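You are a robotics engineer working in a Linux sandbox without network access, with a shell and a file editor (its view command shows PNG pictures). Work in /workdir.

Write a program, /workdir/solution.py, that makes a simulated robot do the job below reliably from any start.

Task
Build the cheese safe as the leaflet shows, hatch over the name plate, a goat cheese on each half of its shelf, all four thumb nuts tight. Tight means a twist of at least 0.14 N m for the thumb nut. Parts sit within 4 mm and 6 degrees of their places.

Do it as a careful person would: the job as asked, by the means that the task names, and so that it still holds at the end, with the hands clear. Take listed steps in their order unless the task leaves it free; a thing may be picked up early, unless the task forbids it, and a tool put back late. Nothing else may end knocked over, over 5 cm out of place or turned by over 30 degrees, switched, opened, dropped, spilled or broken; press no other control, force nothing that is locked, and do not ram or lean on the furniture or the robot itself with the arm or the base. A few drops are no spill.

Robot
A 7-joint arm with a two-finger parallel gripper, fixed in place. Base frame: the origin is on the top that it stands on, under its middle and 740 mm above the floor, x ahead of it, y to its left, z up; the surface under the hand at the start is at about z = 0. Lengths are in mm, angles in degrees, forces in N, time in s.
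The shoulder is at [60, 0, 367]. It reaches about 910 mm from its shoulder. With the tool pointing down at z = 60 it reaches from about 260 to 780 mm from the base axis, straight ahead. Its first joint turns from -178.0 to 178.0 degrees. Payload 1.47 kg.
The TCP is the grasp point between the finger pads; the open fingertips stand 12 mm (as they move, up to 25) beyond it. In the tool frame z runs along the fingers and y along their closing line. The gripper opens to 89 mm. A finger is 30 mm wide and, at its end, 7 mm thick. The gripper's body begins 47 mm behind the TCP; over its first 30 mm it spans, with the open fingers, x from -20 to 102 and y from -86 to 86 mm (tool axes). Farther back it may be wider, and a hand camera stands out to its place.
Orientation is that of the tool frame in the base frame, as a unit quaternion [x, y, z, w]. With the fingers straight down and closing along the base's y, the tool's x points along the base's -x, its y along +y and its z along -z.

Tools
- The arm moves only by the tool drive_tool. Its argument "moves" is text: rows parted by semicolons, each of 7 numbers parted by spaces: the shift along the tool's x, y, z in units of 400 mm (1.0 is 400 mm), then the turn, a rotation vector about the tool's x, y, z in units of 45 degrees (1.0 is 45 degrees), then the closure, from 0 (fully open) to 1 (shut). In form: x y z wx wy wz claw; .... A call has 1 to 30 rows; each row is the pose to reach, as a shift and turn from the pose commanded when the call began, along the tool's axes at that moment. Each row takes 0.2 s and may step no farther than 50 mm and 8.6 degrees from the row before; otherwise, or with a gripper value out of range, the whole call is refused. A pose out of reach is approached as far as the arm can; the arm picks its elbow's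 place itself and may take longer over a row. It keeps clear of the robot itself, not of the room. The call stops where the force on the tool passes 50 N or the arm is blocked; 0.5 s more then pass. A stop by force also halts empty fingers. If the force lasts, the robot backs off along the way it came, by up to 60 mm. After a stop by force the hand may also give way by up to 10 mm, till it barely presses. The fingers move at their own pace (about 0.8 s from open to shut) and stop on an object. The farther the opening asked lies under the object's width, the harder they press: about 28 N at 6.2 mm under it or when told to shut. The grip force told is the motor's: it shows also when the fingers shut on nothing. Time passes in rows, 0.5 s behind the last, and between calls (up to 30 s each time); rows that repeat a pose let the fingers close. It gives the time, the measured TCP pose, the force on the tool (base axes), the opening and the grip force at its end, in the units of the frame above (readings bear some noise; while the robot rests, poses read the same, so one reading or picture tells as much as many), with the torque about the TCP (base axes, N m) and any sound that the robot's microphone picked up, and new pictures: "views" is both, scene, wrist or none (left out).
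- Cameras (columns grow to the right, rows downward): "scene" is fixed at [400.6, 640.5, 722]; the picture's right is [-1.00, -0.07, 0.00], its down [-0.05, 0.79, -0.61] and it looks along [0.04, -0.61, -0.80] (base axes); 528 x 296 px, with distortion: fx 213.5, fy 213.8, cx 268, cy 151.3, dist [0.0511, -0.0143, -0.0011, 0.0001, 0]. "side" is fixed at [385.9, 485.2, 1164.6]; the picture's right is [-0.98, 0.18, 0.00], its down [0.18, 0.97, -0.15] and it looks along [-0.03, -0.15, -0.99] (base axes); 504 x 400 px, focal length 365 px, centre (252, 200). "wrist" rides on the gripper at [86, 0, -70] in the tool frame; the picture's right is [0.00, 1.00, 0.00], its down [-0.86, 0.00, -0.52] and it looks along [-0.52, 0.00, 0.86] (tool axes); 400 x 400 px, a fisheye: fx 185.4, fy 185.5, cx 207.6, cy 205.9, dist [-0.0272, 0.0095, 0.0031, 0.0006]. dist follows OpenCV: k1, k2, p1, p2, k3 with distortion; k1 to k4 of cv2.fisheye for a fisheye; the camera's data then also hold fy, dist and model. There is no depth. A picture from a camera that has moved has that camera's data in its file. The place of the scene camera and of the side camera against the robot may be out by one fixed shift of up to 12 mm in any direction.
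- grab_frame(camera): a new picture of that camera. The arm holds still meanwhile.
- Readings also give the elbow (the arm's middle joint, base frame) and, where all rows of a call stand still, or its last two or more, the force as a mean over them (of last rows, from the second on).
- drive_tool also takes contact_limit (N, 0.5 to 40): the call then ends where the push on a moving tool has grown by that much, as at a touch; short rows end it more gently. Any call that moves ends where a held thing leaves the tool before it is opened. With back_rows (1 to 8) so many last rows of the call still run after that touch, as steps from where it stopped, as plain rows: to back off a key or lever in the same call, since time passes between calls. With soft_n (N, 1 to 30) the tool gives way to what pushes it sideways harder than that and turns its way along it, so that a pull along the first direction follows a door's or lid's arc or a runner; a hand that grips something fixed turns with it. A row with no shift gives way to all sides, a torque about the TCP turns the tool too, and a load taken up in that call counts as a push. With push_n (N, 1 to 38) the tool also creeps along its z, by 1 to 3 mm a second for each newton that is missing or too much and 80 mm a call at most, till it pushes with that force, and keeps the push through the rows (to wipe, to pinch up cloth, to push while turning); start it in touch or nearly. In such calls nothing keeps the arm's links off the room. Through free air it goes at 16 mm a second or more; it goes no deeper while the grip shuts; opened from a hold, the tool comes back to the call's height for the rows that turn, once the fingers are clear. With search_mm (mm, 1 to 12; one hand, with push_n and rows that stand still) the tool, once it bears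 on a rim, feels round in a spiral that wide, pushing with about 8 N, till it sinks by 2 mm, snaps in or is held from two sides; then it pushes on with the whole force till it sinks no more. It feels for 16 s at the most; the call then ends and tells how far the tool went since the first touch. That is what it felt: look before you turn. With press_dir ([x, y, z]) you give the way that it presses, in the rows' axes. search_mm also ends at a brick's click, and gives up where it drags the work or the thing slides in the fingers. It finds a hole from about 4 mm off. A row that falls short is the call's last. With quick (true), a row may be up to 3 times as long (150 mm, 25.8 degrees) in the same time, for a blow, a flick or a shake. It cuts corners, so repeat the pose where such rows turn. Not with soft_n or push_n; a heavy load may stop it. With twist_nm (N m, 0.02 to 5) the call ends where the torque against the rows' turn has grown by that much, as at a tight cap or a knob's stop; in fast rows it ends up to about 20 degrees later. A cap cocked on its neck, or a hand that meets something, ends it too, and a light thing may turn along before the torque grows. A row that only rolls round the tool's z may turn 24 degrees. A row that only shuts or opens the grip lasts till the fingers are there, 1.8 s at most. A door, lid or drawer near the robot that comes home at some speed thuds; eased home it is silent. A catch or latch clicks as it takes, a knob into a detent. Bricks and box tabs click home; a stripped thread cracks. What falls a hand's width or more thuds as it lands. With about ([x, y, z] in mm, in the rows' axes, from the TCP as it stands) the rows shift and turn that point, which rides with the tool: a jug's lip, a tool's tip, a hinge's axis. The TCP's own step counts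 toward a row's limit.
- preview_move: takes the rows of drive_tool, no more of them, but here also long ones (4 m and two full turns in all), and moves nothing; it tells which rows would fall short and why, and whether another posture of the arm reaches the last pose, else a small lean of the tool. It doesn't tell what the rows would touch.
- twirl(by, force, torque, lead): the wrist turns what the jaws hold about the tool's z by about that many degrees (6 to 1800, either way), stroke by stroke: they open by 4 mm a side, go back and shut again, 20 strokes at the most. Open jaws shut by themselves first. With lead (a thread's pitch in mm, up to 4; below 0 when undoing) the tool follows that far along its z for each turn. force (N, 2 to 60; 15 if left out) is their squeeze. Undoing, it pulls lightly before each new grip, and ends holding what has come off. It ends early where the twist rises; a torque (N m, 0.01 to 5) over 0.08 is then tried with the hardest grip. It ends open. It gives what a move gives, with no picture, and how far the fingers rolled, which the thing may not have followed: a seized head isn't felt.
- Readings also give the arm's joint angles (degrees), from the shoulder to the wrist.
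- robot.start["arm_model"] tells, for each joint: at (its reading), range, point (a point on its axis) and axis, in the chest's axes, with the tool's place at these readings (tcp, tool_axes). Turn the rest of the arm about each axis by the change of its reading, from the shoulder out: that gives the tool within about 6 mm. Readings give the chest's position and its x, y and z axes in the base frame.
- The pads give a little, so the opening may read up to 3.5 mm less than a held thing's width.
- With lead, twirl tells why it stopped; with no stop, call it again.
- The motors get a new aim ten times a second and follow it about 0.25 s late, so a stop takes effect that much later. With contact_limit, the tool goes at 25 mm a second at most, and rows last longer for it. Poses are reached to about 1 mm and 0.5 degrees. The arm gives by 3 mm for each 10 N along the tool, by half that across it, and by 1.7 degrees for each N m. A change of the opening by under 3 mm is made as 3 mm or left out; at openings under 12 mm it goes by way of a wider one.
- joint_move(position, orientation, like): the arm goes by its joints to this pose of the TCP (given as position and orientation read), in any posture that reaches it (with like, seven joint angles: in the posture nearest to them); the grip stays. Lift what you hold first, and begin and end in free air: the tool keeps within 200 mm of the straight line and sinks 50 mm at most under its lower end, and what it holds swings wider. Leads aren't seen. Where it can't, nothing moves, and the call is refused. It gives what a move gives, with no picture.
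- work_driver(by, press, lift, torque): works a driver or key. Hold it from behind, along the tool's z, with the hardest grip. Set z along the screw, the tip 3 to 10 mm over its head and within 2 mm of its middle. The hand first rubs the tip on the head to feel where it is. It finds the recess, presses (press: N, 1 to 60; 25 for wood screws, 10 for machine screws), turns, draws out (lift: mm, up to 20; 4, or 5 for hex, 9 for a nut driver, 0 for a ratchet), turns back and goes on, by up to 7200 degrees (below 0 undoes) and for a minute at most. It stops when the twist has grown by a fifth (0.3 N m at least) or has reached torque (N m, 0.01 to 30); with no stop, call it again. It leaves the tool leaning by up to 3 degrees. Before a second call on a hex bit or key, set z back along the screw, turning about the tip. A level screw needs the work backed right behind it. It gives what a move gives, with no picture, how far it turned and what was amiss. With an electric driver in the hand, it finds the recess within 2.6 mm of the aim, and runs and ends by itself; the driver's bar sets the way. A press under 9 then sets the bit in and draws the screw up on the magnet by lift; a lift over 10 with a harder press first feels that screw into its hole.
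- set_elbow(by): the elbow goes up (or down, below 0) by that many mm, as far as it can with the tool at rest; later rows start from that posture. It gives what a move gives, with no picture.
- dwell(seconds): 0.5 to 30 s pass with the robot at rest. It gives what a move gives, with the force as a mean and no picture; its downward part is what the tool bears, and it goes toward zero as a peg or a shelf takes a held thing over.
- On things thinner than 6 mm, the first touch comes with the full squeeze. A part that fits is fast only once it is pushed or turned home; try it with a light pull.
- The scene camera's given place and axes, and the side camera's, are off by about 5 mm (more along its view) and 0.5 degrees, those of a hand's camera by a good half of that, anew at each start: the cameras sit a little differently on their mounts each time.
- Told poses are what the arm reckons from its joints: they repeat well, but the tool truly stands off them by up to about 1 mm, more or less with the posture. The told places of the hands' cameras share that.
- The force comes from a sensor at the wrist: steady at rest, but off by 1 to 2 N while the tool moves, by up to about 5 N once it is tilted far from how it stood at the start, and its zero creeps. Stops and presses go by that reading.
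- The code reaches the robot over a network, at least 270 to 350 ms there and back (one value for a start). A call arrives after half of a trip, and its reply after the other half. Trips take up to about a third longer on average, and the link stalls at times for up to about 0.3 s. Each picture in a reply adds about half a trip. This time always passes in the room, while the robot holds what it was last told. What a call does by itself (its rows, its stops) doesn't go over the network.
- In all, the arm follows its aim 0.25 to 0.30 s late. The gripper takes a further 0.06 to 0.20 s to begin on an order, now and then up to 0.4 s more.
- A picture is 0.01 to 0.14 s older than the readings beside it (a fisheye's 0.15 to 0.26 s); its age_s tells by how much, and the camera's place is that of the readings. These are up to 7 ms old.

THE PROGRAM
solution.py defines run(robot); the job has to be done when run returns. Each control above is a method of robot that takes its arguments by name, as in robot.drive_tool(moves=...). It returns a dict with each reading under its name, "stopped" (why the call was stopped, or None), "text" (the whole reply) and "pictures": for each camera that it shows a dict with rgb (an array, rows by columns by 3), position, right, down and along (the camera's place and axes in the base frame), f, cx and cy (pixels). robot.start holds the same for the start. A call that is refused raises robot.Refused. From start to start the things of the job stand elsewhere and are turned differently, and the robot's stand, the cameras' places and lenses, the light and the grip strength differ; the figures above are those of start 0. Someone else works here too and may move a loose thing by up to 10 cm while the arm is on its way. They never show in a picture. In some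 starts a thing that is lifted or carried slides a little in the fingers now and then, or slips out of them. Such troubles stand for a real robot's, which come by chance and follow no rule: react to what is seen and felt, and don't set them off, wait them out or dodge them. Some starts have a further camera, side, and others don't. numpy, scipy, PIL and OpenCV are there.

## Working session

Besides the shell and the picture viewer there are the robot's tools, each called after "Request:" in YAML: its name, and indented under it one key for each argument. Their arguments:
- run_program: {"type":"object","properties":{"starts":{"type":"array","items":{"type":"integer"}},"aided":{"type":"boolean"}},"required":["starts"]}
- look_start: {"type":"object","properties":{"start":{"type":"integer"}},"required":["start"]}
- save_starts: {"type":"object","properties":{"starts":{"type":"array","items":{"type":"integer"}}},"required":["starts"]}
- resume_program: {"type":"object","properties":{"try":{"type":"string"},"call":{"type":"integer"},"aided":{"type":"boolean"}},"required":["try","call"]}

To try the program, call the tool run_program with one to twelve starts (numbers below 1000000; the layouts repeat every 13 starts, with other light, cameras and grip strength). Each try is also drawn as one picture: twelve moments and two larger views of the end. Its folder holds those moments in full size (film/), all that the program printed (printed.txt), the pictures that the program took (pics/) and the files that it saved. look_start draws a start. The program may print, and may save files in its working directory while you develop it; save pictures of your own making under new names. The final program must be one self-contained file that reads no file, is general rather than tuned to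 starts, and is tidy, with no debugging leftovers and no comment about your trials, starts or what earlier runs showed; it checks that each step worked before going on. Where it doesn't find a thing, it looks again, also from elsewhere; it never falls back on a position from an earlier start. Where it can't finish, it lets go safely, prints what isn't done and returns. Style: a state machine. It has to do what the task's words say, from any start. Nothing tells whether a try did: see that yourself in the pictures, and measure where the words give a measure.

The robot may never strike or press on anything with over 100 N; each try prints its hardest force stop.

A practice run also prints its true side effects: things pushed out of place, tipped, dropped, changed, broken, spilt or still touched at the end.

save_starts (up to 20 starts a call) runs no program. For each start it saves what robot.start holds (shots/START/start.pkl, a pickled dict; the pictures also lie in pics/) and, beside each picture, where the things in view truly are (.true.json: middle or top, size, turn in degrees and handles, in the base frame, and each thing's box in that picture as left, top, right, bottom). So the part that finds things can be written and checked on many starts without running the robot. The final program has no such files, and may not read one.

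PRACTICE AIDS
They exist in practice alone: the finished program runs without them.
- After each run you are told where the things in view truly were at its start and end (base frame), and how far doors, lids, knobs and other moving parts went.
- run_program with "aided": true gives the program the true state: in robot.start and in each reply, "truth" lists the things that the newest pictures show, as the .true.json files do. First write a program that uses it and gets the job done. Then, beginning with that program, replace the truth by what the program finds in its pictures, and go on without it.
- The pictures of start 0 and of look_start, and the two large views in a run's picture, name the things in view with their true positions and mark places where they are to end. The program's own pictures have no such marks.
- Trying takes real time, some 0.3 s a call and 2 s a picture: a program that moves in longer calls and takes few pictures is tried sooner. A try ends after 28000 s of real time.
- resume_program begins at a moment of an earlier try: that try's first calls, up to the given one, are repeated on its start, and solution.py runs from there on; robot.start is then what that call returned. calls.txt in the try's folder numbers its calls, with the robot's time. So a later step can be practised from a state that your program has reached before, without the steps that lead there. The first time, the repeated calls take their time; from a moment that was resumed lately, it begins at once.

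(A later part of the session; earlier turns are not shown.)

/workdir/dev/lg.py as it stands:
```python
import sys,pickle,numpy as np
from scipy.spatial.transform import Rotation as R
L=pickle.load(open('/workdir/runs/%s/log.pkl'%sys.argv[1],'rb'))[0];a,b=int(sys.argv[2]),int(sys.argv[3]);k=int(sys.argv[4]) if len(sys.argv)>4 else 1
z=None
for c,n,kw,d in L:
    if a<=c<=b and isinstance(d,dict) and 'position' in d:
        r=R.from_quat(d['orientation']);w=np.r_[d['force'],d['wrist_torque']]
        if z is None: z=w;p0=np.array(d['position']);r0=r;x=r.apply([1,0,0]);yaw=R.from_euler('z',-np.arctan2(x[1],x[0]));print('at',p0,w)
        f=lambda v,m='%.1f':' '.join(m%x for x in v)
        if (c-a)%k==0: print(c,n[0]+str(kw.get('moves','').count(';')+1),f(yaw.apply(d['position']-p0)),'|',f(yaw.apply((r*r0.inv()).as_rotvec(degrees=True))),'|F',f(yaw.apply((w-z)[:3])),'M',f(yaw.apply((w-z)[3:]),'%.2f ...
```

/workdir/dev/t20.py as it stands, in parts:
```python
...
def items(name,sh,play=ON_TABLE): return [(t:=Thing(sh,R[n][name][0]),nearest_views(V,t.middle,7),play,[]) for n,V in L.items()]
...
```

Request:
run_program:
  starts: [2,8,11,12]
  aided: true

```text
start 2: the program ran to its end; ended at 677 s after 438 calls; force stops 0; side effects: none; picture: runs/021_start2/film.png
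truly, at the start (base frame, mm): slate base middle [428.0, -19.0, 92.0], turned 135.0 degrees; grooved post middle [523.0, 100.0, 73.0], turned -20.0 degrees; grooved post middle [529.0, 237.0, 73.0], turned 19.0 degrees; grooved post middle [508.0, 308.0, 73.0], turned -36.0 degrees; grooved post middle [246.0, 483.0, 73.0], turned 3.0 degrees; short screen middle [410.0, 226.0, 39.0], turned -135.0 degrees; short screen middle [382.0, 255.0, 39.0], turned -135.0 degrees; short screen middle [353.0, 283.0, 39.0], turned -135.0 degrees; short screen middle [325.0, 311.0, 39.0], turned -135.0 degrees; long screen middle [297.0, 339.0, 39.0], turned -135.0 degrees; long screen middle [269.0, 368.0, 39.0], turned -135.0 degrees; sliding hatch middle [240.0, 396.0, 93.0], turned -135.0 degrees; divided shelf middle [797.0, -116.0, 17.0], turned 134.0 degrees; goat cheese middle [665.0, -50.0, 15.0], turned 51.0 degrees; goat cheese middle [737.0, 50.0, 21.0], turned -15.0 degrees; notched roof middle [613.0, -244.0, 22.0], turned 161.0 degrees
truly, at the end (base frame, mm): slate base middle [428.0, -19.0, 92.0], turned 135.0 degrees; grooved post middle [438.0, 119.0, 15.0], turned -132.0 degrees; grooved post middle [536.0, -39.0, 93.0], turned 136.0 degrees; grooved post middle [449.0, -127.0, 93.0], turned 45.0 degrees; grooved post middle [407.0, 88.0, 93.0], turned -135.0 degrees; short screen middle [410.0, 226.0, 39.0], turned -135.0 degrees; short screen middle [382.0, 255.0, 39.0], turned -135.0 degrees; short screen middle [353.0, 283.0, 39.0], turned -135.0 degrees; short screen middle [325.0, 311.0, 39.0], turned -135.0 degrees; long screen middle [297.0, 340.0, 39.0], turned -135.0 degrees; long screen middle [269.0, 368.0, 39.0], turned -135.0 degrees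; sliding hatch middle [240.0, 396.0, 93.0], turned -135.0 degrees; divided shelf middle [797.0, -116.0, 17.0], turned 134.0 degrees; goat cheese middle [665.0, -50.0, 15.0], turned 51.0 degrees; goat cheese middle [737.0, 50.0, 21.0], turned -15.0 degrees; notched roof middle [613.0, -244.0, 22.0], turned 161.0 degrees
no part of this step can be taken
RETIRE call 437 t 674 cpu 64
not done: back right post, lower back screen, lower left screen, lower right screen, shelf, left cheese, right cheese, upper back screen, upper left screen, upp

start 8: the program ran to its end; ended at 528 s after 357 calls; force stops 0; side effects: none; picture: runs/021_start8/film.png
truly, at the start (base frame, mm): slate base middle [364.0, -111.0, 92.0], turned 53.0 degrees; grooved post middle [197.0, 408.0, 73.0], turned 126.0 degrees; grooved post middle [438.0, 49.0, 73.0], turned -132.0 degrees; grooved post middle [507.0, -23.0, 73.0], turned 134.0 degrees; grooved post middle [138.0, 336.0, 73.0], turned 28.0 degrees; short screen middle [445.0, 191.0, 39.0], turned -135.0 degrees; short screen middle [417.0, 219.0, 39.0], turned -135.0 degrees; short screen middle [389.0, 248.0, 39.0], turned -135.0 degrees; short screen middle [361.0, 276.0, 39.0], turned -135.0 degrees; long screen middle [332.0, 304.0, 39.0], turned -135.0 degrees; long screen middle [304.0, 332.0, 39.0], turned -135.0 degrees; sliding hatch middle [276.0, 361.0, 93.0], turned -135.0 degrees; divided shelf middle [849.0, -172.0, 17.0], turned 136.0 degrees; goat cheese middle [634.0, 161.0, 15.0], turned 55.0 degrees; goat cheese middle [698.0, -74.0, 15.0], turned -118.0 degrees; notched roof middle [629.0, -196.0, 22.0], turned 137.0 degrees
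truly, at the end (base frame, mm): slate base middle [364.0, -111.0, 92.0], turned 53.0 degrees; grooved post middle [368.0, -2.0, 93.0], turned -127.0 degrees; grooved post middle [438.0, 49.0, 73.0], turned -132.0 degrees; grooved post middle [468.0, -76.0, 93.0], turned 143.0 degrees; grooved post middle [359.0, -220.0, 93.0], turned 53.0 degrees; short screen middle [445.0, 191.0, 39.0], turned -135.0 degrees; short screen middle [417.0, 219.0, 39.0], turned -135.0 degrees; short screen middle [389.0, 248.0, 39.0], turned -135.0 degrees; short screen middle [361.0, 276.0, 39.0], turned -135.0 degrees; long screen middle [332.0, 304.0, 39.0], turned -135.0 degrees; long screen middle [304.0, 332.0, 39.0], turned -135.0 degrees; sliding hatch middle [276.0, 361.0, 93.0], turned -135.0 degrees; divided shelf middle [849.0, -172.0, 17.0], turned 136.0 degrees; goat cheese middle [634.0, 161.0, 15.0], turned 55.0 degrees; goat cheese middle [698.0, -74.0, 15.0], turned -118.0 degrees; notched roof middle [629.0, -196.0, 22.0], turned 137.0 degrees
insert: the post does not go in
no part of this step can be taken
RETIRE call 356 t 525 cpu 49
not done: back left post, lower back screen, lower left screen, lower right screen, shelf, left cheese, right cheese, upper back screen, upper left screen, uppe

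start 11: the program ran to its end; ended at 494 s after 338 calls; force stops 0; side effects: none; picture: runs/021_start11/film.png
truly, at the start (base frame, mm): slate base middle [411.0, -65.0, 92.0], turned -133.0 degrees; grooved post middle [138.0, 311.0, 73.0], turned 18.0 degrees; grooved post middle [267.0, 5.0, 73.0], turned 61.0 degrees; grooved post middle [463.0, 353.0, 73.0], turned 89.0 degrees; grooved post middle [157.0, 387.0, 73.0], turned 37.0 degrees; short screen middle [445.0, 191.0, 39.0], turned -135.0 degrees; short screen middle [417.0, 219.0, 39.0], turned -135.0 degrees; short screen middle [389.0, 248.0, 39.0], turned -135.0 degrees; short screen middle [361.0, 276.0, 39.0], turned -135.0 degrees; long screen middle [332.0, 304.0, 39.0], turned -135.0 degrees; long screen middle [304.0, 332.0, 39.0], turned -135.0 degrees; sliding hatch middle [276.0, 361.0, 93.0], turned -135.0 degrees; divided shelf middle [828.0, -206.0, 17.0], turned 141.0 degrees; goat cheese middle [720.0, -60.0, 20.0], turned -20.0 degrees; goat cheese middle [649.0, 7.0, 19.0], turned -124.0 degrees; notched roof middle [654.0, -297.0, 22.0], turned 137.0 degrees
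truly, at the end (base frame, mm): slate base middle [411.0, -65.0, 92.0], turned -133.0 degrees; grooved post middle [428.0, 43.0, 93.0], turned -133.0 degrees; grooved post middle [267.0, 5.0, 73.0], turned 61.0 degrees; grooved post middle [395.0, -173.0, 93.0], turned 47.0 degrees; grooved post middle [519.0, -43.0, 93.0], turned 137.0 degrees; short screen middle [445.0, 191.0, 39.0], turned -135.0 degrees; short screen middle [417.0, 219.0, 39.0], turned -135.0 degrees; short screen middle [389.0, 248.0, 39.0], turned -135.0 degrees; short screen middle [361.0, 276.0, 39.0], turned -135.0 degrees; long screen middle [332.0, 304.0, 39.0], turned -135.0 degrees; long screen middle [304.0, 332.0, 39.0], turned -135.0 degrees; sliding hatch middle [276.0, 361.0, 93.0], turned -135.0 degrees; divided shelf middle [828.0, -206.0, 17.0], turned 141.0 degrees; goat cheese middle [720.0, -60.0, 20.0], turned -20.0 degrees; goat cheese middle [649.0, 7.0, 19.0], turned -124.0 degrees; notched roof middle [654.0, -297.0, 22.0], turned 137.0 degrees
no part of this step can be taken
RETIRE call 337 t 491 cpu 49
not done: front right post, lower back screen, lower left screen, lower right screen, shelf, left cheese, right cheese, upper back screen, upper left screen, up

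start 12: the program ran to its end; ended at 1511 s after 987 calls; force stops 0; side effects: none; picture: runs/021_start12/film.png
truly, at the start (base frame, mm): slate base middle [421.0, -18.0, 92.0], turned 135.0 degrees; grooved post middle [555.0, 214.0, 73.0], turned -90.0 degrees; grooved post middle [140.0, 429.0, 73.0], turned 46.0 degrees; grooved post middle [70.0, 321.0, 15.0], turned 0.0 degrees; grooved post middle [18.0, 257.0, 73.0], turned 123.0 degrees; short screen middle [425.0, 237.0, 39.0], turned -138.0 degrees; short screen middle [398.0, 267.0, 39.0], turned -138.0 degrees; short screen middle [371.0, 296.0, 39.0], turned -138.0 degrees; short screen middle [344.0, 326.0, 39.0], turned -138.0 degrees; long screen middle [318.0, 356.0, 39.0], turned -138.0 degrees; long screen middle [291.0, 386.0, 39.0], turned -138.0 degrees; sliding hatch middle [264.0, 415.0, 93.0], turned -138.0 degrees; divided shelf middle [789.0, -130.0, 17.0], turned 136.0 degrees; goat cheese middle [587.0, 18.0, 15.0], turned -1.0 degrees; goat cheese middle [651.0, 130.0, 21.0], turned -61.0 degrees; notched roof middle [632.0, -249.0, 22.0], turned 136.0 degrees
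truly, at the end (base frame, mm): slate base middle [421.0, -18.0, 92.0], turned 135.0 degrees; grooved post middle [529.0, -37.0, 93.0], turned 135.0 degrees; grooved post middle [401.0, 90.0, 93.0], turned -135.0 degrees; grooved post middle [313.0, 3.0, 93.0], turned -45.0 degrees; grooved post middle [441.0, -125.0, 93.0], turned 45.0 degrees; short screen middle [485.0, -81.0, 58.0], turned 45.0 degrees; short screen middle [357.0, 46.0, 58.0], turned 45.0 degrees; short screen middle [371.0, 296.0, 39.0], turned -138.0 degrees; short screen middle [344.0, 326.0, 39.0], turned -138.0 degrees; long screen middle [377.0, -61.0, 58.0], turned 135.0 degrees; long screen middle [291.0, 386.0, 39.0], turned -138.0 degrees; sliding hatch middle [264.0, 415.0, 93.0], turned -138.0 degrees; divided shelf middle [418.0, -21.0, 108.0], turned 135.0 degrees; goat cheese middle [587.0, 18.0, 15.0], turned -1.0 degrees; goat cheese middle [453.0, -49.0, 114.0], turned 75.0 degrees; notched roof middle [632.0, -249.0, 22.0], turned 136.0 degrees
the front of the hatch cannot be told
the front of the hatch cannot be told
no part of this step can be taken
RETIRE call 986 t 1490 cpu 173
not done: right cheese, upper back screen, upper left screen, upper right screen, roof, front left nut, front right nut, back right nut, back left nut, hatch
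```

```bash
cd /workdir; grep -v '^[A-Z]* call' runs/021_start2/trace.txt | sed -n '8,200p' | cut -c1-190 | grep -v 'leads\|carrier'
```

```text
  [61] mount (-0.6 -1.16 0.18 -0.28 0.2 -0.2)
  [67] refind post 0.77 (245.6 483.9 73) (0.4 0.2)
  [72] refind post 0.7 (508.6 309 73.5) (0.4 0.2)
  [76] refind post 0.83 (529.5 239.1 73) (0.7 0.2)
  [81] refind post 0.69 (252.4 233.6 18.7) (62.7 1.7)
  [87] refind cheese 0.67 (666 -47.8 16.2) (6.3 4.6)
  [91] refind cheese 0.71 (737.5 51.1 21.4) (5.5 13)
  [97] refind nut 0.56 (613.9 19.5 8.5) (6.7 2.8)
  [103] refind nut 0.28 (289 160.6 10) (133.1 144)
  [111] refind nut 0.62 (572.7 158.1 10.4) (7.5 43.1)
  [118] refind nut 0.5 (585.5 222.9 11.3) (16.4 81)
  [123] refind nut 0.37 (820.2 -505.3 7.6) (14.4 39.4)
  [131] refind nut 0.29 (167 -481.7 8) (29.3 171.6)
  [137] refind nut 0.18 (-180.1 -131.9 10) (100.3 68.2)
  [142] refind nut 0.33 (84.8 -502 10.4) (80.4 16.3)
  [207] mount (-0.52 -1.14 0.16 -0.26 0.15 -0.2)
  [215] refind nut 0.5 (495.7 264.9 8.6) (29.4 158.3)
  [215] facing base (0.31 -0)
  [215] facing hatch (0.29 0.24)
  [223] facing hatch (0.29 0.44)
  [228] refind post 0.74 (245.8 484.4 72.9) (0.4 0.5)
  [228] plan post front right post cost 1.6 (0 0 135 127.28 127.28 0) (408 89 20)
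  [233] last look 0.89 (0.5 0.2)
  [236] look open 0.82 (-0.89 -0.14 0.41 -0.01 0.33 0.43) tool (0.35 -0.5 -0.13 0.22 -0.35 -0.13)
  [237] grip 30 27.8 (0 0 0.1 -0.01 0.03 0)
  [238] look shut 0.83 (-0.44 -0.58 -0.02 -0.23 0.18 0.18) tool (0.45 -0.52 -0.23 0.25 -0.34 -0.13)
  [243] in hand 0.81 (-0.89 -0.16 0.23 -0.3 0.61 -0.12) 30 (0.81 0.75 0.81 0.67 0.46 0.68 0.45 0.66 0.67)
  [245] in hand 0.81 (-1.23 -0.15 0.54 -0.29 0.74 -0.09) 30 (0.81 0.6 0.81 0.67 0.5 0.63 0.51 0.72 0.64)
  [291] rest True 0.3 (1.7 -0.6 4.7)
  [291] seat True height 0.3 (1.7 -0.82 -0 0.2 -0.49 0) (1.7 -0.6 4.7)
  [295] placed post 0.79 (-0.19 0.27 0.12 0.08 0.08 -0.8)
  [299] refind post 0.78 (529.8 238.7 73) (0.6 0.5)
  [299] plan post front left post cost 1.1 (0 0 135 180 0 0) (536 -37 21)
  [304] last look 0.88 (0.8 0.3)
  [307] look open 0.8 (-0.72 -0.05 -0.16 0.17 0.1 0.38) tool (-0.16 0.02 0.36 -0.08 0.23 -0.05)
  [308] grip 30 27.9 (-0.1 -0.1 0.1 0.03 -0.01 0)
  [309] look shut 0.76 (-0.01 -0.07 -0.72 0.12 -0.09 0.1) tool (-0.18 0.08 0.17 -0.05 0.24 -0.04)
  [314] in hand 0.8 (-1.28 0.08 0.25 -0.06 0.24 0.2) 30 (0.8 0.6 0.8 0.69 0.55 0.69 0.44 0.56 0.66)
  [316] in hand 0.79 (-1.44 0.13 0.41 0.11 0.3 0.42) 30 (0.79 0.79 0.79 0.64 0.53 0.67 0.41 0.54 0.63)
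  [362] rest True -0.1 (0.3 1.3 3.1)
  [362] seat True height -0.1 (-1.59 -1.24 0.01 -0.28 -0.26 -0) (0.3 1.3 3.1)
  [366] placed post 0.76 (0.04 -0.2 0.44 -0.04 0.03 0.26)
  [370] refind post 0.71 (508.4 309 73.2) (0.5 0.3)
  [370] plan post back left post cost 1.2 (0 0 135 0 180 0) (450 -126 21)
  [374] last look 0.84 (0.4 0.1)
  [377] look open 0.82 (-0.4 0.2 0.25 -0.03 0.26 -0.11) tool (0.2 -0.2 0.03 -0.11 -0.14 -0.12)
  [378] grip 30 27.8 (0 0.1 0.1 -0.02 0 0)
  [379] look shut 0.85 (-0.74 0.16 0.52 -0.1 0.34 -0.18) tool (0.17 -0.07 -0.18 -0.11 -0.15 -0.12)
  [384] in hand 0.76 (-2.35 0.16 1.62 0.57 1.18 -0.15) 30 (0.76 0.64 0.76 0.44 0.31 0.42 0.24 0.51 0.49)
  [386] in hand 0.81 (-2.74 0.18 1.91 0.66 1.24 -0.11) 30 (0.8 0.79 0.81 0.54 0.41 0.3 0.33 0.69 0.49)
  [433] rest True -0.8 (-0.1 1.7 4.7)
  [433] seat True height -0.8 (3.06 -0.03 -0.08 -0.02 -0.16 -0.01) (-0.1 1.7 4.7)
  [437] placed post 0.85 (-0.43 0.05 -0.86 -0.02 0.47 0.08)
no part of this step can be taken
not done: back right post, lower back screen, lower left screen, lower right screen, shelf, left cheese, right cheese, upper back screen, upper left screen, upper right screen, roof, front l
```

```bash
cd /workdir; sed -n '/ORIENT/,$p' runs/021_start12/trace.txt | grep -v '^[A-Z]* call' | cut -c1-170 | grep -v 'leads\|carrier\|fixture\|last look\|rest' | tail -95
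```

```text
  [264] mount (0.89 1.13 0.06 0.12 0.25 -0.04)
  [264] facing base (0.37 0)
  [264] facing hatch (0.17 0.25)
  [272] facing hatch (0.17 0.44)
  [276] refind post 0.74 (140.6 429.4 73.1) (0.6 0.3)
  [276] plan post front right post cost 1.1 (0 0 135 127.28 -127.28 -0) (401 90 20)
  [283] look open 0.9 (-1.14 0.21 0.97 -0 0.41 0.19) tool (0.23 -0.04 0.28 -0.31 0.02 -0.19)
  [284] grip 30 23.8 (0.2 0.1 -0.1 -0.01 0.01 -0.01)
  [285] look shut 0.87 (-2.04 -0.08 1.43 -0.12 0.83 0.2) tool (0.23 0.08 0.38 -0.3 0.02 -0.19)
  [291] in hand 0.84 (-1.37 -0.12 0.61 0.28 0.42 0.08) 30 (0.84 0.84 0.84 0.56 0.28 0.56 0.33 0.71 0.45)
  [293] in hand 0.86 (-1.52 -0.11 0.72 0.33 0.46 0.14) 30 (0.86 0.86 0.86 0.57 0.37 0.58 0.27 0.72 0.44)
  [340] seat True height -0.4 (1.88 3.45 0.03 0.85 -0.17 -0) (1.6 -0.3 5.7)
  [344] placed post 0.83 (-0.03 -0.58 -0.01 -0.29 0.02 -0.19)
  [349] refind post 0.75 (555.2 213.2 72.6) (0.9 0.1)
  [349] plan post front left post cost 1.1 (0 0 135 180 0 0) (528 -38 20)
  [357] look open 0.77 (-0.46 -0.04 0.05 -0.22 0.38 0.14) tool (-0.37 0.03 -0.31 -0.14 -0.05 -0.03)
  [358] grip 30 24.2 (-0.9 -0.5 0.5 0.09 -0.12 0)
  [359] look shut 0.72 (-1.08 -0.33 0.39 -0.48 0.62 -0.26) tool (-0.38 -0.09 -0.52 -0.13 -0.06 -0.02)
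  [365] in hand 0.78 (-0.09 -0.06 0.49 -0.1 0.4 0.4) 30 (0.78 0.62 0.78 0.68 0.44 0.64 0.43 0.56 0.64)
  [367] in hand 0.78 (-0.23 -0.09 0.56 -0.25 0.46 0.34) 30 (0.78 0.53 0.78 0.69 0.47 0.66 0.49 0.59 0.64)
  [413] seat True height 0.5 (-1.8 -0.84 0.04 -0.47 0.13 -2) (1.4 1.3 5.2)
  [417] placed post 0.76 (0.59 0.18 0.74 -0.02 0.04 -1.2)
  [425] refind post 0.75 (17.6 257.7 72.5) (0.6 0.1)
  [425] plan post back left post cost 2.4 (0 0 135 -122.05 122.05 10.68) (440 -125 20)
  [432] look open 0.85 (-0.53 0.13 0.37 -0.03 0.33 0.16) tool (-0.1 0.37 0.15 0.12 0.17 -0.18)
  [433] grip 30 24.1 (0.1 0.2 0 -0.01 0.01 0)
  [434] look shut 0.84 (-0.56 -0.04 0.37 -0.22 0.38 0.02) tool (-0.06 0.25 0.04 0.15 0.17 -0.18)
  [440] in hand 0.77 (-1 -0.33 0.72 -0.17 0.43 0.31) 30 (0.77 0.44 0.77 0.48 0.35 0.48 0.23 0.77 0.41)
  [442] in hand 0.78 (-0.99 -0.38 0.74 -0.21 0.44 0.23) 30 (0.78 0.78 0.78 0.49 0.27 0.47 0.25 0.78 0.47)
  [489] seat True height 1.7 (-1.57 -1.13 -0.13 -0.13 -0.13 2) (-0.1 1 3)
  [493] placed post 0.89 (-0.41 -0.45 -0.43 -0.25 0.1 1.96)
  [500] refind post 0.8 (70.1 322 14.9) (1.4 1)
  [500] plan post None cost 2.2 (-0 -17.67 130.64 -83.74 -83.74 -58.63) (80 440 0)
  [508] look open 0.82 (-0.7 0.08 1.06 0.13 0.25 0.08) tool (0.14 -0.06 0.07 -0.07 0.02 -0.03)
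  [509] grip 30 23.9 (0 -0.1 0 0.05 -0.01 0)
  [510] look shut 0.81 (-0.98 -0.11 1.53 0.16 -0.41 0.05) tool (0.11 -0.07 -0.07 -0.06 0.05 -0.04)
  [515] in hand 0.73 (-1.03 0.08 1.34 0.24 -1.07 0.03) 30 (0.71 0.71 0.73 0.72 0.49 0.32 0.28 0.66 0.36)
  [517] in hand 0.72 (-1.48 0.12 2.04 0.18 -0.63 0.04) 30 (0.72 0.72 0.72 0.72 0.6 0.72 0.27 0.72 0.26)
  [528] seat True height -1.7 (0.67 0.57 -0.11 0.23 -0.27 -0.09) (0.5 -0.3 3.7)
  [537] refind post 0.77 (80.6 440.9 72.6) (1.2 0.2)
  [537] plan post back right post cost 1.8 (0 0 135 0 180 0) (314 2 18)
  [545] look open 0.86 (-1.03 0.04 0.59 0.03 0.55 -0.19) tool (0.41 -0.45 0.16 -0.14 -0.13 0.19)
  [546] grip 30 24 (0.2 0 0.3 0 0 -0.01)
  [547] look shut 0.86 (-1.81 -0.33 1 -0.06 0.92 0.18) tool (0.44 -0.36 0.04 -0.1 -0.14 0.19)
  [553] in hand 0.81 (-0.91 0.08 0.35 -0.02 0.68 0.24) 30 (0.8 0.81 0.81 0.55 0.32 0.55 0.27 0.72 0.43)
  [555] in hand 0.83 (-0.94 0.06 0.37 0.01 0.66 0.4) 30 (0.83 0.83 0.83 0.55 0.4 0.55 0.3 0.83 0.46)
  [601] seat True height 0.0 (2.82 -1.21 0.04 -0.42 -0.79 -0.01) (-0.3 0.1 3.5)
  [605] placed post 0.78 (0.16 -0.07 -1.12 0.01 0.23 0.02)
  [611] refind rack 0.91 (345 326.1 13.8) (0.5 0.3)
  [611] plan short screen lower left screen cost 4.6 (20.24 0 71 179.01 0 18.82) (483 -81 26)
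  [618] look open 0.79 (-0.51 0.28 0.01 -0.34 -0.94 -0.7) tool (-0.08 -0.12 -0.41 -0.06 -0.05 -0.13)
  [619] grip 8 24.3 (0 0.2 0.1 -0.01 0 0)
  [620] look shut 0.58 (-0.07 -0.17 0.09 0.06 0.39 -0.2) tool (-0.05 -0.13 -0.49 -0.04 -0.05 -0.13)
  [625] in hand 0.73 (0.09 0.02 -0.68 -0.3 0.07 -0.06) 8 (0.73 0.72 0.73 0.67 0.54 0.6 0.46 0.72 0.54)
  [627] in hand 0.72 (0.35 0.05 -1.15 -0.44 -0.08 -0.05) 8 (0.7 0.69 0.72 0.68 0.55 0.58 0.57 0.54 0.56)
  [696] seat True height 0.8 (-1.48 -0.1 0.44 0.13 0.89 -0) (0.5 -2.9 7.7)
  [700] placed short screen 0.85 (0.67 0 -0.31 -0.35 0.12 0.63)
  [705] refind rack 0.9 (345 325.8 13.9) (0.3 0.2)
  [705] plan short screen lower right screen cost 4.9 (20.24 0 71 179.01 0 18.82) (358 45 26)
  [712] look open 0.82 (-0.49 0.18 -0.3 0.14 -0.85 -0.36) tool (0.56 -0.49 0.07 0.18 0.09 0.1)
  [713] grip 8 24.1 (0.1 -0.1 0.1 -0.01 -0.03 -0.01)
  [714] look shut 0.63 (-0.31 -0.36 -0.14 -0.02 -0.11 -0.43) tool (0.5 -0.41 0.06 0.16 0.1 0.11)
  [719] in hand 0.63 (-0.63 0.07 -1.73 -0.45 0.18 -0.04) 8 (0.63 0.47 0.63 0.41 0.42 0.54 0.44 0.58 0.33)
  [721] in hand 0.67 (-0.79 0.13 -1.35 -0.37 0.2 0.01) 8 (0.66 0.66 0.66 0.64 0.59 0.56 0.51 0.67 0.54)
  [788] seat True height 1.2 (-0.95 -1.75 0.37 -0.4 0.7 0.01) (2.2 0.4 9.2)
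  [792] placed short screen 0.87 (0.89 -0.73 -0.5 -0.7 0.16 0.33)
  [799] refind rack 0.89 (344.9 326.4 14.3) (0.8 0.3)
  [799] plan long screen lower back screen cost 7.4 (-31.44 0 71 -0 -156 -0) (378 -62 25)
  [806] look open 0.81 (0.15 -0.12 0.13 -0.06 -0.67 0.04) tool (-0.07 -0.1 -0.52 0.07 -0.13 0)
  [807] grip 8 23.7 (0 -0.1 -0.1 0.01 -0.01 0)
  [808] look shut 0.7 (0.38 0.01 0.91 -0.05 -0.99 0.11) tool (-0.11 -0.04 -0.66 0.07 -0.14 0.01)
  [812] in hand 0.72 (0.3 -0.01 -0.49 0 -1.08 -0) 8 (0.72 0.67 0.67 0.69 0.65 0.51 0.5 0.59 0.48)
  [814] in hand 0.72 (1.44 -0.02 0.19 -0.02 -0.26 0.04) 8 (0.72 0.71 0.68 0.69 0.61 0.63 0.58 0.6 0.46)
  [881] seat True height -0.7 (1.09 -0.51 0.46 -0.46 0.19 -0.5) (2.3 1.4 10.3)
  [885] placed long screen 0.87 (-1.3 0.08 -1.23 -0.04 -0.14 -0.12)
  [891] refind shelf 0.82 (788.8 -130.9 16.9) (1.4 0.2)
  [891] plan shelf shelf cost 2.4 (0 20 38 122.05 122.05 -10.68) (421 -18 91)
  [900] look open 0.84 (-0.63 -0.13 0.23 -0.35 -0.04 -0.13) tool (-0.04 0.71 0.78 0.23 0.09 0.29)
  [901] grip 12 23.7 (-0.2 0 0.9 -0.04 0.04 0.03)
  [902] look shut 0.84 (-0.41 -0.34 0.12 -0.06 -0.06 0.28) tool (-0.2 -0.3 0.61 0.2 0.09 0.32)
  [909] in hand 0.88 (-0.35 -0.08 -0.46 -0.23 -0.06 -0.1) 12 (0.88 0.88 0.85 0.36 0.26 0.26 0.27 0.54 0.28)
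  [911] in hand 0.87 (-0.33 -0.15 -0.45 -0.26 -0.15 -0.11) 12 (0.87 0.87 0.72 0.87 0.32 0.28 0.32 0.52 0.28)
  [946] seat True height -1.0 (0.24 0.37 -0.04 0.1 -0.4 0) (0.7 1.1 6.4)
  [950] placed shelf 0.77 (-0.29 -0.36 -1.04 0.17 -0.18 -0.01)
  [956] refind cheese 0.79 (651.5 127.4 22.3) (0.7 4.8)
  [956] plan cheese left cheese cost 3.4 (0 0 25 180 0 0) (452 -51 100)
  [963] look open 0.61 (0.05 -0.22 0.75 -0.48 0.87 -0) tool (-0.03 -0.4 0.18 0.2 0.12 -0.23)
  [966] grip 49.6 6 (0 -0.3 0.3 0.02 0.01 0)
  [967] look shut 0.7 (-0.16 -0.39 0.66 -0.23 0.47 -0) tool (-0.1 -0.46 -0.05 0.21 0.11 -0.24)
  [972] in hand 0.62 (-0.36 -0.16 0.81 -0.14 1.07 -0) 49.6 (0.62 0.59 0.59 0.58 0.57 0.48 0.5 0.42 0.51)
  [974] in hand 0.44 (-0.2 -0.15 0.72 -0.23 1.03 0) 49.6 (0.44 0.42 0.42 0.43 0.41 0.35 0.36 0.3 0.05)
  [982] seat True height 0.4 (-0.02 -0 0 -0 0.04 -0) (0.7 0.1 2.1)
  [986] placed cheese 0.64 (0.18 -0.93 0.08 0.09 -0.06 0)
no part of this step can be taken
not done: right cheese, upper back screen, upper left screen, upper right screen, roof, front left nut, front right nut, back right nut, back left nut, hatch
```

```bash
cd /workdir; for r in 2 8 11 12; do stat -c '%y' runs/021_start$r/tag_* runs/021_start$r/log.pkl | cut -c12-19 | tr '\n' ' '; echo; done; for r in 2 8 11 12; do echo == $r; sed -n '1,/ORIENT/p' runs/021_start$r/trace.txt | grep 'leads post\|leads nut\|refind [pn]' | cut -c1-330 | head -20; done; grep -B8 -A12 'does not go in' runs/021_start8/trace.txt | cut -c1-170
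```

```text
11:10:04 11:33:39 
11:10:05 11:30:29 
11:10:05 11:29:11 
11:10:05 12:09:48 
== 2
  [61] leads post ((1.77 (246 484 73)) (1.75 (509 309 73)) (1.74 (530 239 73)) (1.58 (297 190 13)) (1.57 (523 102 73)) (1.54 (265 222 13)) (1.52 (278 209 13)) (1.5 (216 272 14)))
  [61] leads nut ((0.34 (609 16 10)) (0.3 (446 133 10)) (0.28 (576 156 10)) (0.24 (586 221 10)) (0.15 (814 -504 10)) (0.09 (166 -474 10)) (0.07 (-74 -169 10)) (0.07 (6 -519 10)))
  [67] refind post 0.77 (245.6 483.9 73) (0.4 0.2)
  [72] refind post 0.7 (508.6 309 73.5) (0.4 0.2)
  [76] refind post 0.83 (529.5 239.1 73) (0.7 0.2)
  [81] refind post 0.69 (252.4 233.6 18.7) (62.7 1.7)
  [97] refind nut 0.56 (613.9 19.5 8.5) (6.7 2.8)
  [103] refind nut 0.28 (289 160.6 10) (133.1 144)
  [111] refind nut 0.62 (572.7 158.1 10.4) (7.5 43.1)
  [118] refind nut 0.5 (585.5 222.9 11.3) (16.4 81)
  [123] refind nut 0.37 (820.2 -505.3 7.6) (14.4 39.4)
  [131] refind nut 0.29 (167 -481.7 8) (29.3 171.6)
  [137] refind nut 0.18 (-180.1 -131.9 10) (100.3 68.2)
  [142] refind nut 0.33 (84.8 -502 10.4) (80.4 16.3)
  [207] leads nut ((0.28 (493 262 10)) (0.18 (811 -506 10)) (0.15 (801 -526 10)) (0.08 (86 -493 10)) (0.08 (166 -476 10)) (0.06 (-2 -526 10)) (0.06 (-124 -518 10)) (0.05 (-124 -161 10)))
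  [215] refind nut 0.5 (495.7 264.9 8.6) (29.4 158.3)
== 8
  [62] leads post ((1.82 (197 409 73)) (1.73 (139 337 73)) (1.58 (507 -21 73)) (1.56 (321 165 12)) (1.55 (288 198 14)) (1.53 (439 50 73)) (1.53 (276 210 14)) (1.49 (253 234 14)))
  [62] leads nut ((0.34 (529 107 10)) (0.32 (506 150 10)) (0.28 (556 -68 10)) (0.25 (704 112 10)) (0.08 (196 -485 10)) (0.08 (-11 -213 10)) (0.05 (-11 -493 10)) (0.04 (151 -485 10)))
  [67] refind post 0.76 (196.6 408.8 73.1) (0.9 0.6)
  [71] refind post 0.76 (138.2 336.7 72.7) (0.6 0.7)
  [78] refind post 0.74 (507.6 -22.2 72.3) (1.3 0.2)
  [82] refind post 0.59 (456.7 330.1 14.1) (213.8 91.4)
  [96] refind nut 0.43 (531.7 114.6 9.5) (9.8 54.5)
  [100] refind nut 0.63 (502.6 157.5 9.2) (14 26.9)
  [107] refind nut 0.63 (553.9 -64.1 9.6) (26.1 175.4)
  [112] refind nut 0.67 (706.8 115.2 10.4) (21.9 97.3)
== 11
  [63] leads post ((1.82 (463 353 73)) (1.76 (156 387 73)) (1.66 (138 311 73)) (1.59 (318 167 16)) (1.57 (287 198 14)) (1.56 (277 209 14)) (1.55 (267 4 73)) (1.52 (252 233 13)))
  [63] leads nut ((0.39 (591 -125 10)) (0.35 (546 75 10)) (0.34 (619 153 10)) (0.3 (469 128 10)) (0.16 (824 -575 10)) (0.15 (869 -522 10)) (0.08 (-51 -200 10)) (0.06 (-51 -567 10)))
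  [68] refind post 0.74 (463.2 353.8 74.1) (1.2 1.1)
  [73] refind post 0.79 (155.9 387.1 72.8) (0.7 0.1)
  [77] refind post 0.77 (137.7 311.8 73.1) (0.6 0.2)
  [83] refind post 0.65 (291.1 193.4 15.7) (38.4 5.6)
  [97] refind nut 0.6 (591 -121.7 9.8) (0.2 12.5)
  [101] refind nut 0.71 (546.8 83.1 9) (22.9 69.9)
  [105] refind nut 0.63 (621.8 154.1 10.1) (25.7 115.8)
  [110] refind nut 0.66 (469.7 135.4 11.6) (19.6 52.5)
== 12
  [61] leads post ((1.86 (70 322 14)) (1.81 (18 257 72)) (1.73 (140 429 73)) (1.69 (555 214 73)) (1.41 (70 359 13)) (1.3 (100 316 15)) (1.28 (307 208 13)) (1.25 (463 226 13)))
  [61] leads nut ((0.38 (451 179 10)) (0.36 (541 99 10)) (0.31 (601 -83 10)) (0.3 (514 67 10)) (0.15 (794 -533 10)) (0.14 (814 -503 10)) (0.1 (161 -476 10)) (0.07 (-99 -158 10)))
  [66] refind post 0.91 (69.9 322.1 15.3) (2.4 90.7)
  [74] refind post 0.76 (17.8 257.3 72.9) (0.6 89.6)
  [80] refind post 0.72 (140.2 429.1 72.8) (0.5 0.2)
  [86] refind post 0.78 (555.1 213.5 73.3) (0.9 0.3)
  [103] refind nut 0.69 (454.3 184.8 9.9) (29.3 115.3)
  [109] refind nut 0.69 (545.5 101.8 10.5) (4.6 3.2)
  [114] refind nut 0.7 (601.2 -75.7 10.4) (22.4 68.4)
  [120] refind nut 0.7 (512.7 71.5 10) (24.4 144)
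  [274] look shut 0.9 (-0.64 -0.79 -0.18 -0.25 0.37 0.4) tool (0.01 -0.72 -0.36 0.09 -0.11 0.18)
CARRY call 276 t 427 cpu 48
  [279] in hand 0.86 (-0.46 -0.15 0.3 -0.27 0.46 0.12) 30 (0.86 0.86 0.86 0.53 0.27 0.53 0.25 0.86 0.48)
  [279] carrier 0.77 (1.15 0.99 0.8 0.05 -0.03 0.01)
  [281] in hand 0.86 (-0.53 -0.14 0.33 -0.26 0.47 0.16) 30 (0.86 0.86 0.86 0.51 0.37 0.53 0.3 0.86 0.48)
  [281] carrier 0.79 (-0.31 0.03 -0.13 -0.05 0.06 0.06)
INSERT call 282 t 437 cpu 48
  [300] seat False height 111.8 (2.92 2.92 0.03 0.59 -0.55 -0) (3.8 -1.8 9.8)
insert: the post does not go in
RECOVER call 300 t 458 cpu 48
CARRY call 302 t 463 cpu 48
  [304] in hand 0.86 (-0.3 0.02 0.08 0.17 0.01 -0.09) 30 (0.86 0.86 0.86 0.52 0.26 0.52 0.2 0.86 0.43)
  [304] carrier 0.77 (0.04 -0.02 0.33 0.01 0.05 0.05)
  [306] in hand 0.87 (-0.28 0.01 0.06 0.16 0.02 -0.16) 30 (0.87 0.87 0.87 0.53 0.38 0.53 0.28 0.87 0.48)
  [306] carrier 0.8 (-0.07 0.21 -0.01 -0.02 0.02 -0.01)
INSERT call 307 t 468 cpu 49
  [352] rest True -0.4 (1.4 -1.1 5.7)
  [352] seat True height -0.4 (2.69 -0.69 -0.02 -0.76 -0.04 0) (1.4 -1.1 5.7)
RELEASE call 353 t 522 cpu 49
CHECK call 355 t 525 cpu 49
  [356] placed post 0.83 (0.46 -0.07 -0.61 -0.04 0.15 -0.48)
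```

```bash
cd /workdir; cat > dev/tm.py <<'E'
import sys,glob,os,re,collections
r='/workdir/runs/'+sys.argv[1]
L=[l.split() for l in open(r+'/trace.txt') if re.match(r'[A-Z]+ call',l)]
S=[(l[0],int(l[2]),float(l[4]),float(l[6]),os.path.getmtime(r+'/st/%s_%s.pkl'%(l[2],l[0]))) for l in L]
tot=collections.defaultdict(lambda:[0,0,0,0,0])
for a,b in zip(S,S[1:]):
    t=tot[a[0]];t[0]+=1
    for i in range(1,5): t[i]+=b[i]-a[i]
    if len(sys.argv)>2: print(a[0],a[1],'calls %d sim %.0f cpu %.0f real %.0f'%tuple(b[i]-a[i] for i in range(1,5)))
for k,t in tot.items(): print(k,'n %d calls %d sim %.0f cpu %.0f real %.0f'%tuple(t))
E
python dev/tm.py 021_start12 v | grep -v 'CHOOSE\|RELEASE\|CHECK\|INSPECT [0-9]' | tail -56; echo; python dev/tm.py 020_start2
```

```text
SURVEY 0 calls 61 sim 75 cpu 27 real 165
ORIENT 120 calls 14 sim 21 cpu 1 real 35
SURVEY 134 calls 59 sim 71 cpu 4 real 123
ORIENT 193 calls 12 sim 20 cpu 1 real 34
SURVEY 205 calls 59 sim 75 cpu 3 real 122
ORIENT 264 calls 8 sim 16 cpu 1 real 26
LOCATE 272 calls 4 sim 6 cpu 1 real 12
GRASP 276 calls 11 sim 21 cpu 0 real 41
CARRY 287 calls 7 sim 12 cpu 1 real 34
INSERT 294 calls 47 sim 56 cpu 0 real 144
LOCATE 344 calls 5 sim 9 cpu 2 real 14
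GRASP 349 calls 12 sim 23 cpu 0 real 43
CARRY 361 calls 7 sim 13 cpu 1 real 34
INSERT 368 calls 46 sim 55 cpu 0 real 163
LOCATE 417 calls 8 sim 16 cpu 2 real 29
GRASP 425 calls 11 sim 22 cpu 1 real 44
CARRY 436 calls 7 sim 11 cpu 0 real 36
INSERT 443 calls 47 sim 57 cpu 0 real 214
LOCATE 493 calls 7 sim 27 cpu 13 real 54
GRASP 500 calls 12 sim 34 cpu 1 real 61
CARRY 512 calls 6 sim 13 cpu 0 real 35
INSERT 518 calls 11 sim 12 cpu 0 real 29
LOCATE 531 calls 6 sim 9 cpu 2 real 17
GRASP 537 calls 12 sim 25 cpu 0 real 46
CARRY 549 calls 7 sim 13 cpu 1 real 38
INSERT 556 calls 46 sim 54 cpu 0 real 179
LOCATE 605 calls 6 sim 14 cpu 5 real 28
GRASP 611 calls 11 sim 24 cpu 0 real 43
CARRY 622 calls 6 sim 10 cpu 1 real 21
INSERT 628 calls 69 sim 81 cpu 0 real 261
LOCATE 700 calls 5 sim 13 cpu 5 real 22
GRASP 705 calls 11 sim 24 cpu 0 real 43
CARRY 716 calls 6 sim 10 cpu 1 real 21
INSERT 722 calls 67 sim 78 cpu 0 real 217
LOCATE 792 calls 7 sim 18 cpu 7 real 35
GRASP 799 calls 11 sim 27 cpu 1 real 47
CARRY 810 calls 5 sim 8 cpu 0 real 19
INSERT 815 calls 67 sim 80 cpu 1 real 286
LOCATE 885 calls 6 sim 13 cpu 2 real 21
GRASP 891 calls 13 sim 27 cpu 0 real 49
CARRY 904 calls 8 sim 12 cpu 1 real 27
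INSERT 912 calls 35 sim 42 cpu 0 real 128
LOCATE 950 calls 6 sim 19 cpu 12 real 41
GRASP 956 calls 13 sim 35 cpu 0 real 58
CARRY 969 calls 6 sim 12 cpu 1 real 28
INSERT 975 calls 8 sim 8 cpu 0 real 24
SURVEY n 3 calls 179 sim 221 cpu 34 real 411
INSPECT n 13 calls 59 sim 133 cpu 9 real 206
ORIENT n 3 calls 34 sim 57 cpu 3 real 94
LOCATE n 10 calls 60 sim 144 cpu 51 real 273
GRASP n 10 calls 117 sim 262 cpu 3 real 474
CARRY n 10 calls 65 sim 114 cpu 7 real 294
INSERT n 10 calls 443 sim 523 cpu 1 real 1645

INSPECT n 16 calls 90 sim 337 cpu 29 real 314
SURVEY n 1 calls 65 sim 91 cpu 4 real 144
ORIENT n 1 calls 10 sim 17 cpu 1 real 27
CHOOSE n 6 calls 0 sim 0 cpu 14 real 13
LOCATE n 6 calls 29 sim 64 cpu 14 real 110
GRASP n 6 calls 55 sim 126 cpu 3 real 211
CARRY n 6 calls 35 sim 54 cpu 2 real 128
INSERT n 6 calls 341 sim 423 cpu 0 real 1141
RELEASE n 5 calls 15 sim 17 cpu 0 real 38
RECOVER n 1 calls 0 sim 0 cpu 0 real 0
```

```bash
cd /workdir; python dev/lg.py 021_start8 282 300; python dev/lg.py 021_start12 294 341 | cut -c1-90
```

```text
at [3.695e+02 1.000e-01 3.285e+02] [ 0.2   0.1  -0.7  -0.02  0.    0.  ]
282 d1 0.0 0.0 0.0 | 0.0 0.0 0.0 |F 0.0 0.0 0.0 M 0.00 0.00 0.00 30.0 
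283 d1 0.4 0.1 -1.1 | 0.0 0.0 0.0 |F 0.2 0.0 -0.1 M 0.00 0.03 0.00 30.0 
284 d1 0.4 0.0 -2.4 | 0.0 0.0 0.0 |F 0.1 -0.0 0.1 M 0.01 0.02 0.00 30.0 
285 d1 0.4 -0.1 -3.8 | 0.0 0.0 0.0 |F 0.0 0.1 0.4 M -0.01 0.00 -0.01 30.0 
286 d1 0.4 -0.2 -5.1 | 0.0 0.0 0.0 |F 0.1 -0.1 0.3 M 0.02 0.01 -0.01 30.0 
287 d1 0.5 -0.2 -7.1 | 0.0 0.0 0.0 |F -0.0 0.4 0.0 M -0.04 -0.00 -0.01 30.0 
288 d1 0.9 0.2 -8.9 | 0.0 0.0 0.0 |F 0.3 0.5 0.0 M -0.04 0.06 0.00 30.0 
289 d1 0.7 -0.2 -10.2 | 0.0 0.0 0.0 |F -0.1 0.2 0.0 M -0.00 -0.01 0.00 30.0 
290 d1 1.5 -0.4 -11.3 | 0.1 0.1 0.0 |F -0.1 0.3 0.1 M -0.02 0.03 0.00 30.0 
291 d1 1.2 -0.2 -13.9 | -0.1 0.1 0.0 |F -0.6 -0.5 0.1 M -0.17 0.03 -0.01 30.0 
292 d1 0.9 -0.1 -15.2 | -0.8 0.0 0.0 |F -0.3 0.4 0.0 M -0.02 0.10 0.00 30.0 
293 d1 1.0 -0.4 -16.3 | -0.8 0.0 0.0 |F -0.3 0.8 0.4 M -0.10 0.11 0.01 30.0 
294 d1 1.1 0.8 -17.6 | -0.8 0.2 0.0 |F -0.8 0.2 0.0 M -0.06 0.11 0.00 30.0 
295 d2 1.2 1.1 -25.5 | -0.9 0.6 0.0 |F 0.4 0.1 0.3 M 0.01 -0.02 0.00 30.0 
296 d2 1.1 0.6 -33.2 | -0.9 0.6 0.0 |F 0.0 -0.2 -0.4 M 0.03 0.01 0.00 30.0 
297 d2 1.5 0.3 -40.9 | -0.9 0.6 0.0 |F 0.1 0.2 -0.1 M -0.02 0.01 -0.01 30.0 
298 d2 1.7 0.1 -48.4 | -0.9 0.6 0.0 |F 0.1 0.1 0.1 M -0.00 0.02 0.00 30.0 
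299 d2 1.3 0.5 -55.8 | -0.9 0.6 0.0 |F -0.2 0.2 0.2 M -0.03 0.03 0.00 30.0 
300 d2 0.9 -0.8 -58.7 | -0.8 0.5 -0.1 |F -3.7 1.8 9.8 M 0.25 0.10 -0.02 30.0 
at [401.   91.4 328.8] [-0.4  -0.1  -0.2   0.01 -0.06  0.  ]
294 d1 0.0 0.0 0.0 | 0.0 0.0 0.0 |F 0.0 0.0 0.0 M 0.00 0.00 0.00 30.0 
295 d1 0.3 0.1 -1.6 | 0.0 0.0 0.0 |F 0.1 0.0 0.0 M -0.00 0.03 0.00 30.0 
296 d1 0.2 0.1 -3.2 | 0.1 -0.1 -0.0 |F 0.2 0.1 0.0 M -0.02 0.04 0.01 30.0 
297 d1 0.2 -0.1 -4.1 | 0.0 0.0 0.0 |F 0.1 0.1 0.0 M -0.01 -0.00 0.00 30.0 
298 d1 0.1 0.0 -6.1 | 0.1 -0.1 -0.0 |F 0.2 0.1 -0.1 M -0.01 0.04 0.00 30.0 
299 d1 0.1 0.1 -7.2 | 0.1 -0.1 -0.0 |F 0.3 -0.1 0.2 M 0.01 0.04 0.00 30.0 
300 d1 0.3 0.0 -8.6 | 0.1 -0.1 -0.0 |F 0.4 -0.1 0.2 M 0.01 0.05 0.01 30.0 
301 d1 0.2 0.1 -9.9 | 0.1 -0.1 -0.0 |F 0.4 -0.1 0.1 M 0.01 0.06 0.00 30.0 
302 d1 0.1 -0.1 -11.4 | 0.1 -0.1 -0.0 |F 0.3 -0.1 0.0 M 0.03 0.04 0.00 30.0 
303 d1 0.2 -0.2 -12.6 | 0.0 0.0 0.0 |F 0.1 -0.2 0.0 M 0.03 0.00 0.00 30.0 
304 d1 0.4 -0.1 -14.0 | 0.1 -0.1 -0.0 |F 0.2 -0.1 0.1 M 0.01 0.02 0.01 30.0 
305 d1 0.5 0.2 -15.5 | 0.1 -0.1 -0.0 |F 0.2 -0.2 -0.1 M 0.03 0.03 0.00 30.0 
306 d1 0.4 0.3 -17.3 | 0.1 -0.1 -0.0 |F 0.0 -0.1 -0.3 M 0.03 0.00 0.00 30.0 
307 d1 0.4 0.2 -18.3 | 0.1 -0.1 -0.0 |F 0.3 0.0 -0.2 M -0.01 0.04 0.01 30.0 
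308 d2 0.0 -0.1 -25.9 | 0.1 -0.1 -0.0 |F -0.1 0.3 -0.1 M 0.01 -0.01 0.00 30.0 
309 d2 0.4 0.1 -34.4 | 0.1 -0.1 -0.0 |F 0.1 -0.2 0.0 M 0.04 0.01 0.00 30.0 
310 d2 0.5 -0.2 -41.4 | 0.1 -0.1 -0.0 |F 0.1 0.0 0.1 M 0.01 0.01 0.00 30.0 
311 d2 0.4 0.1 -49.0 | 0.1 -0.1 -0.0 |F 0.1 -0.2 0.0 M 0.04 0.01 0.01 30.0 
312 d2 0.3 0.1 -56.6 | 0.1 -0.1 -0.0 |F 0.1 -0.1 -0.2 M 0.01 0.01 0.00 30.0 
313 d2 0.2 0.2 -65.0 | 0.1 -0.1 -0.0 |F 0.4 0.1 0.0 M -0.00 0.06 0.01 30.0 
314 d2 0.3 0.4 -72.4 | 0.1 -0.1 -0.0 |F 0.4 -0.1 -0.1 M 0.05 0.06 0.00 30.0 
315 d2 0.1 0.4 -80.1 | -0.1 0.2 0.1 |F -0.5 1.5 -0.2 M 0.10 0.10 0.00 30.0 
316 d2 0.4 0.6 -87.2 | -0.1 0.2 0.1 |F -0.2 0.6 0.5 M 0.04 0.04 0.00 30.0 
317 d2 0.2 0.2 -95.5 | 0.0 0.3 0.1 |F -0.3 0.6 0.5 M 0.01 0.03 0.01 30.0 
318 d2 0.3 0.4 -102.6 | 0.0 0.3 0.1 |F -0.1 0.1 0.1 M 0.03 0.06 0.01 30.0 
319 d2 -0.0 0.4 -111.1 | 0.0 0.3 0.1 |F -0.1 0.1 0.3 M -0.03 0.08 0.01 30.0 
320 d2 -0.1 0.3 -118.1 | 0.0 0.3 0.1 |F -0.6 0.7 0.2 M 0.01 0.05 0.01 30.0 
321 d2 -0.4 0.6 -126.2 | 0.0 0.3 0.1 |F 0.3 0.7 0.4 M 0.01 0.09 0.00 30.0 
322 d2 -0.2 0.8 -133.7 | -0.1 0.7 0.1 |F 0.6 0.6 0.5 M -0.01 -0.02 0.01 30.0 
323 d2 -0.4 1.0 -142.0 | -0.2 0.8 0.1 |F -0.1 -0.0 0.3 M -0.01 0.05 0.01 30.0 
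324 d2 -0.4 0.8 -149.1 | -0.1 0.7 -0.0 |F -1.2 2.8 1.1 M -0.01 -0.02 0.00 30.0 
325 d2 -0.6 0.8 -157.5 | -0.2 0.7 -0.0 |F -0.0 0.3 0.4 M 0.02 0.02 0.02 30.0 
326 d2 -0.7 0.8 -164.3 | -0.1 0.8 -0.0 |F -0.1 0.2 0.2 M -0.01 -0.00 0.01 30.0 
327 d1 -0.6 0.8 -165.6 | -0.1 0.8 -0.0 |F 0.0 -0.1 0.2 M 0.02 0.02 0.01 30.0 
328 d1 -0.6 0.8 -166.8 | -0.1 0.7 -0.0 |F 0.0 -0.1 0.3 M 0.01 0.02 0.01 30.0 
329 d1 -0.6 0.8 -166.9 | -0.1 0.8 -0.0 |F -0.2 -0.1 0.1 M 0.01 -0.01 0.00 30.0 
330 d1 -0.7 1.1 -168.6 | -0.1 0.7 -0.0 |F -0.2 -0.2 0.2 M 0.01 0.00 0.01 30.0 
331 d1 -0.7 0.8 -169.7 | -0.0 0.6 -0.0 |F 0.1 0.0 0.2 M -0.01 0.02 0.00 30.0 
332 d1 -0.7 0.8 -169.7 | -0.2 0.7 -0.0 |F 0.3 -0.1 0.2 M 0.01 0.04 0.00 30.0 
333 d1 -0.6 0.8 -171.1 | -0.1 0.8 -0.0 |F 0.1 0.2 0.2 M -0.03 -0.00 0.01 30.0 
334 d1 -0.8 0.8 -172.1 | -0.1 0.8 -0.0 |F 0.1 0.2 0.2 M -0.04 -0.00 0.00 30.0 
335 d1 -0.8 0.8 -172.3 | -0.0 0.6 -0.0 |F -1.3 2.4 0.7 M -0.04 -0.01 0.01 30.0 
336 d1 -0.8 0.8 -172.3 | -0.2 0.7 -0.0 |F -1.3 2.4 0.9 M -0.06 -0.01 0.01 30.0 
337 d1 -0.8 0.8 -172.3 | -0.1 0.8 -0.0 |F -0.4 0.4 0.4 M -0.04 0.01 0.01 30.0 
338 d1 -0.8 0.8 -173.7 | -0.1 0.8 -0.0 |F 0.3 0.6 1.1 M -0.09 0.05 0.00 30.0 
339 d1 -0.9 0.8 -173.7 | -0.2 0.7 -0.0 |F 0.1 0.4 2.5 M -0.03 0.03 0.00 30.0 
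340 d1 -1.1 0.8 -173.7 | -0.2 0.7 -0.0 |F 0.3 1.6 5.7 M 0.06 -0.06 0.02 30.0 
341 d1 -1.1 0.7 -173.8 | -0.0 0.6 -0.0 |F 0.4 1.3 3.6 M -0.09 -0.09 0.01 30.0 
```

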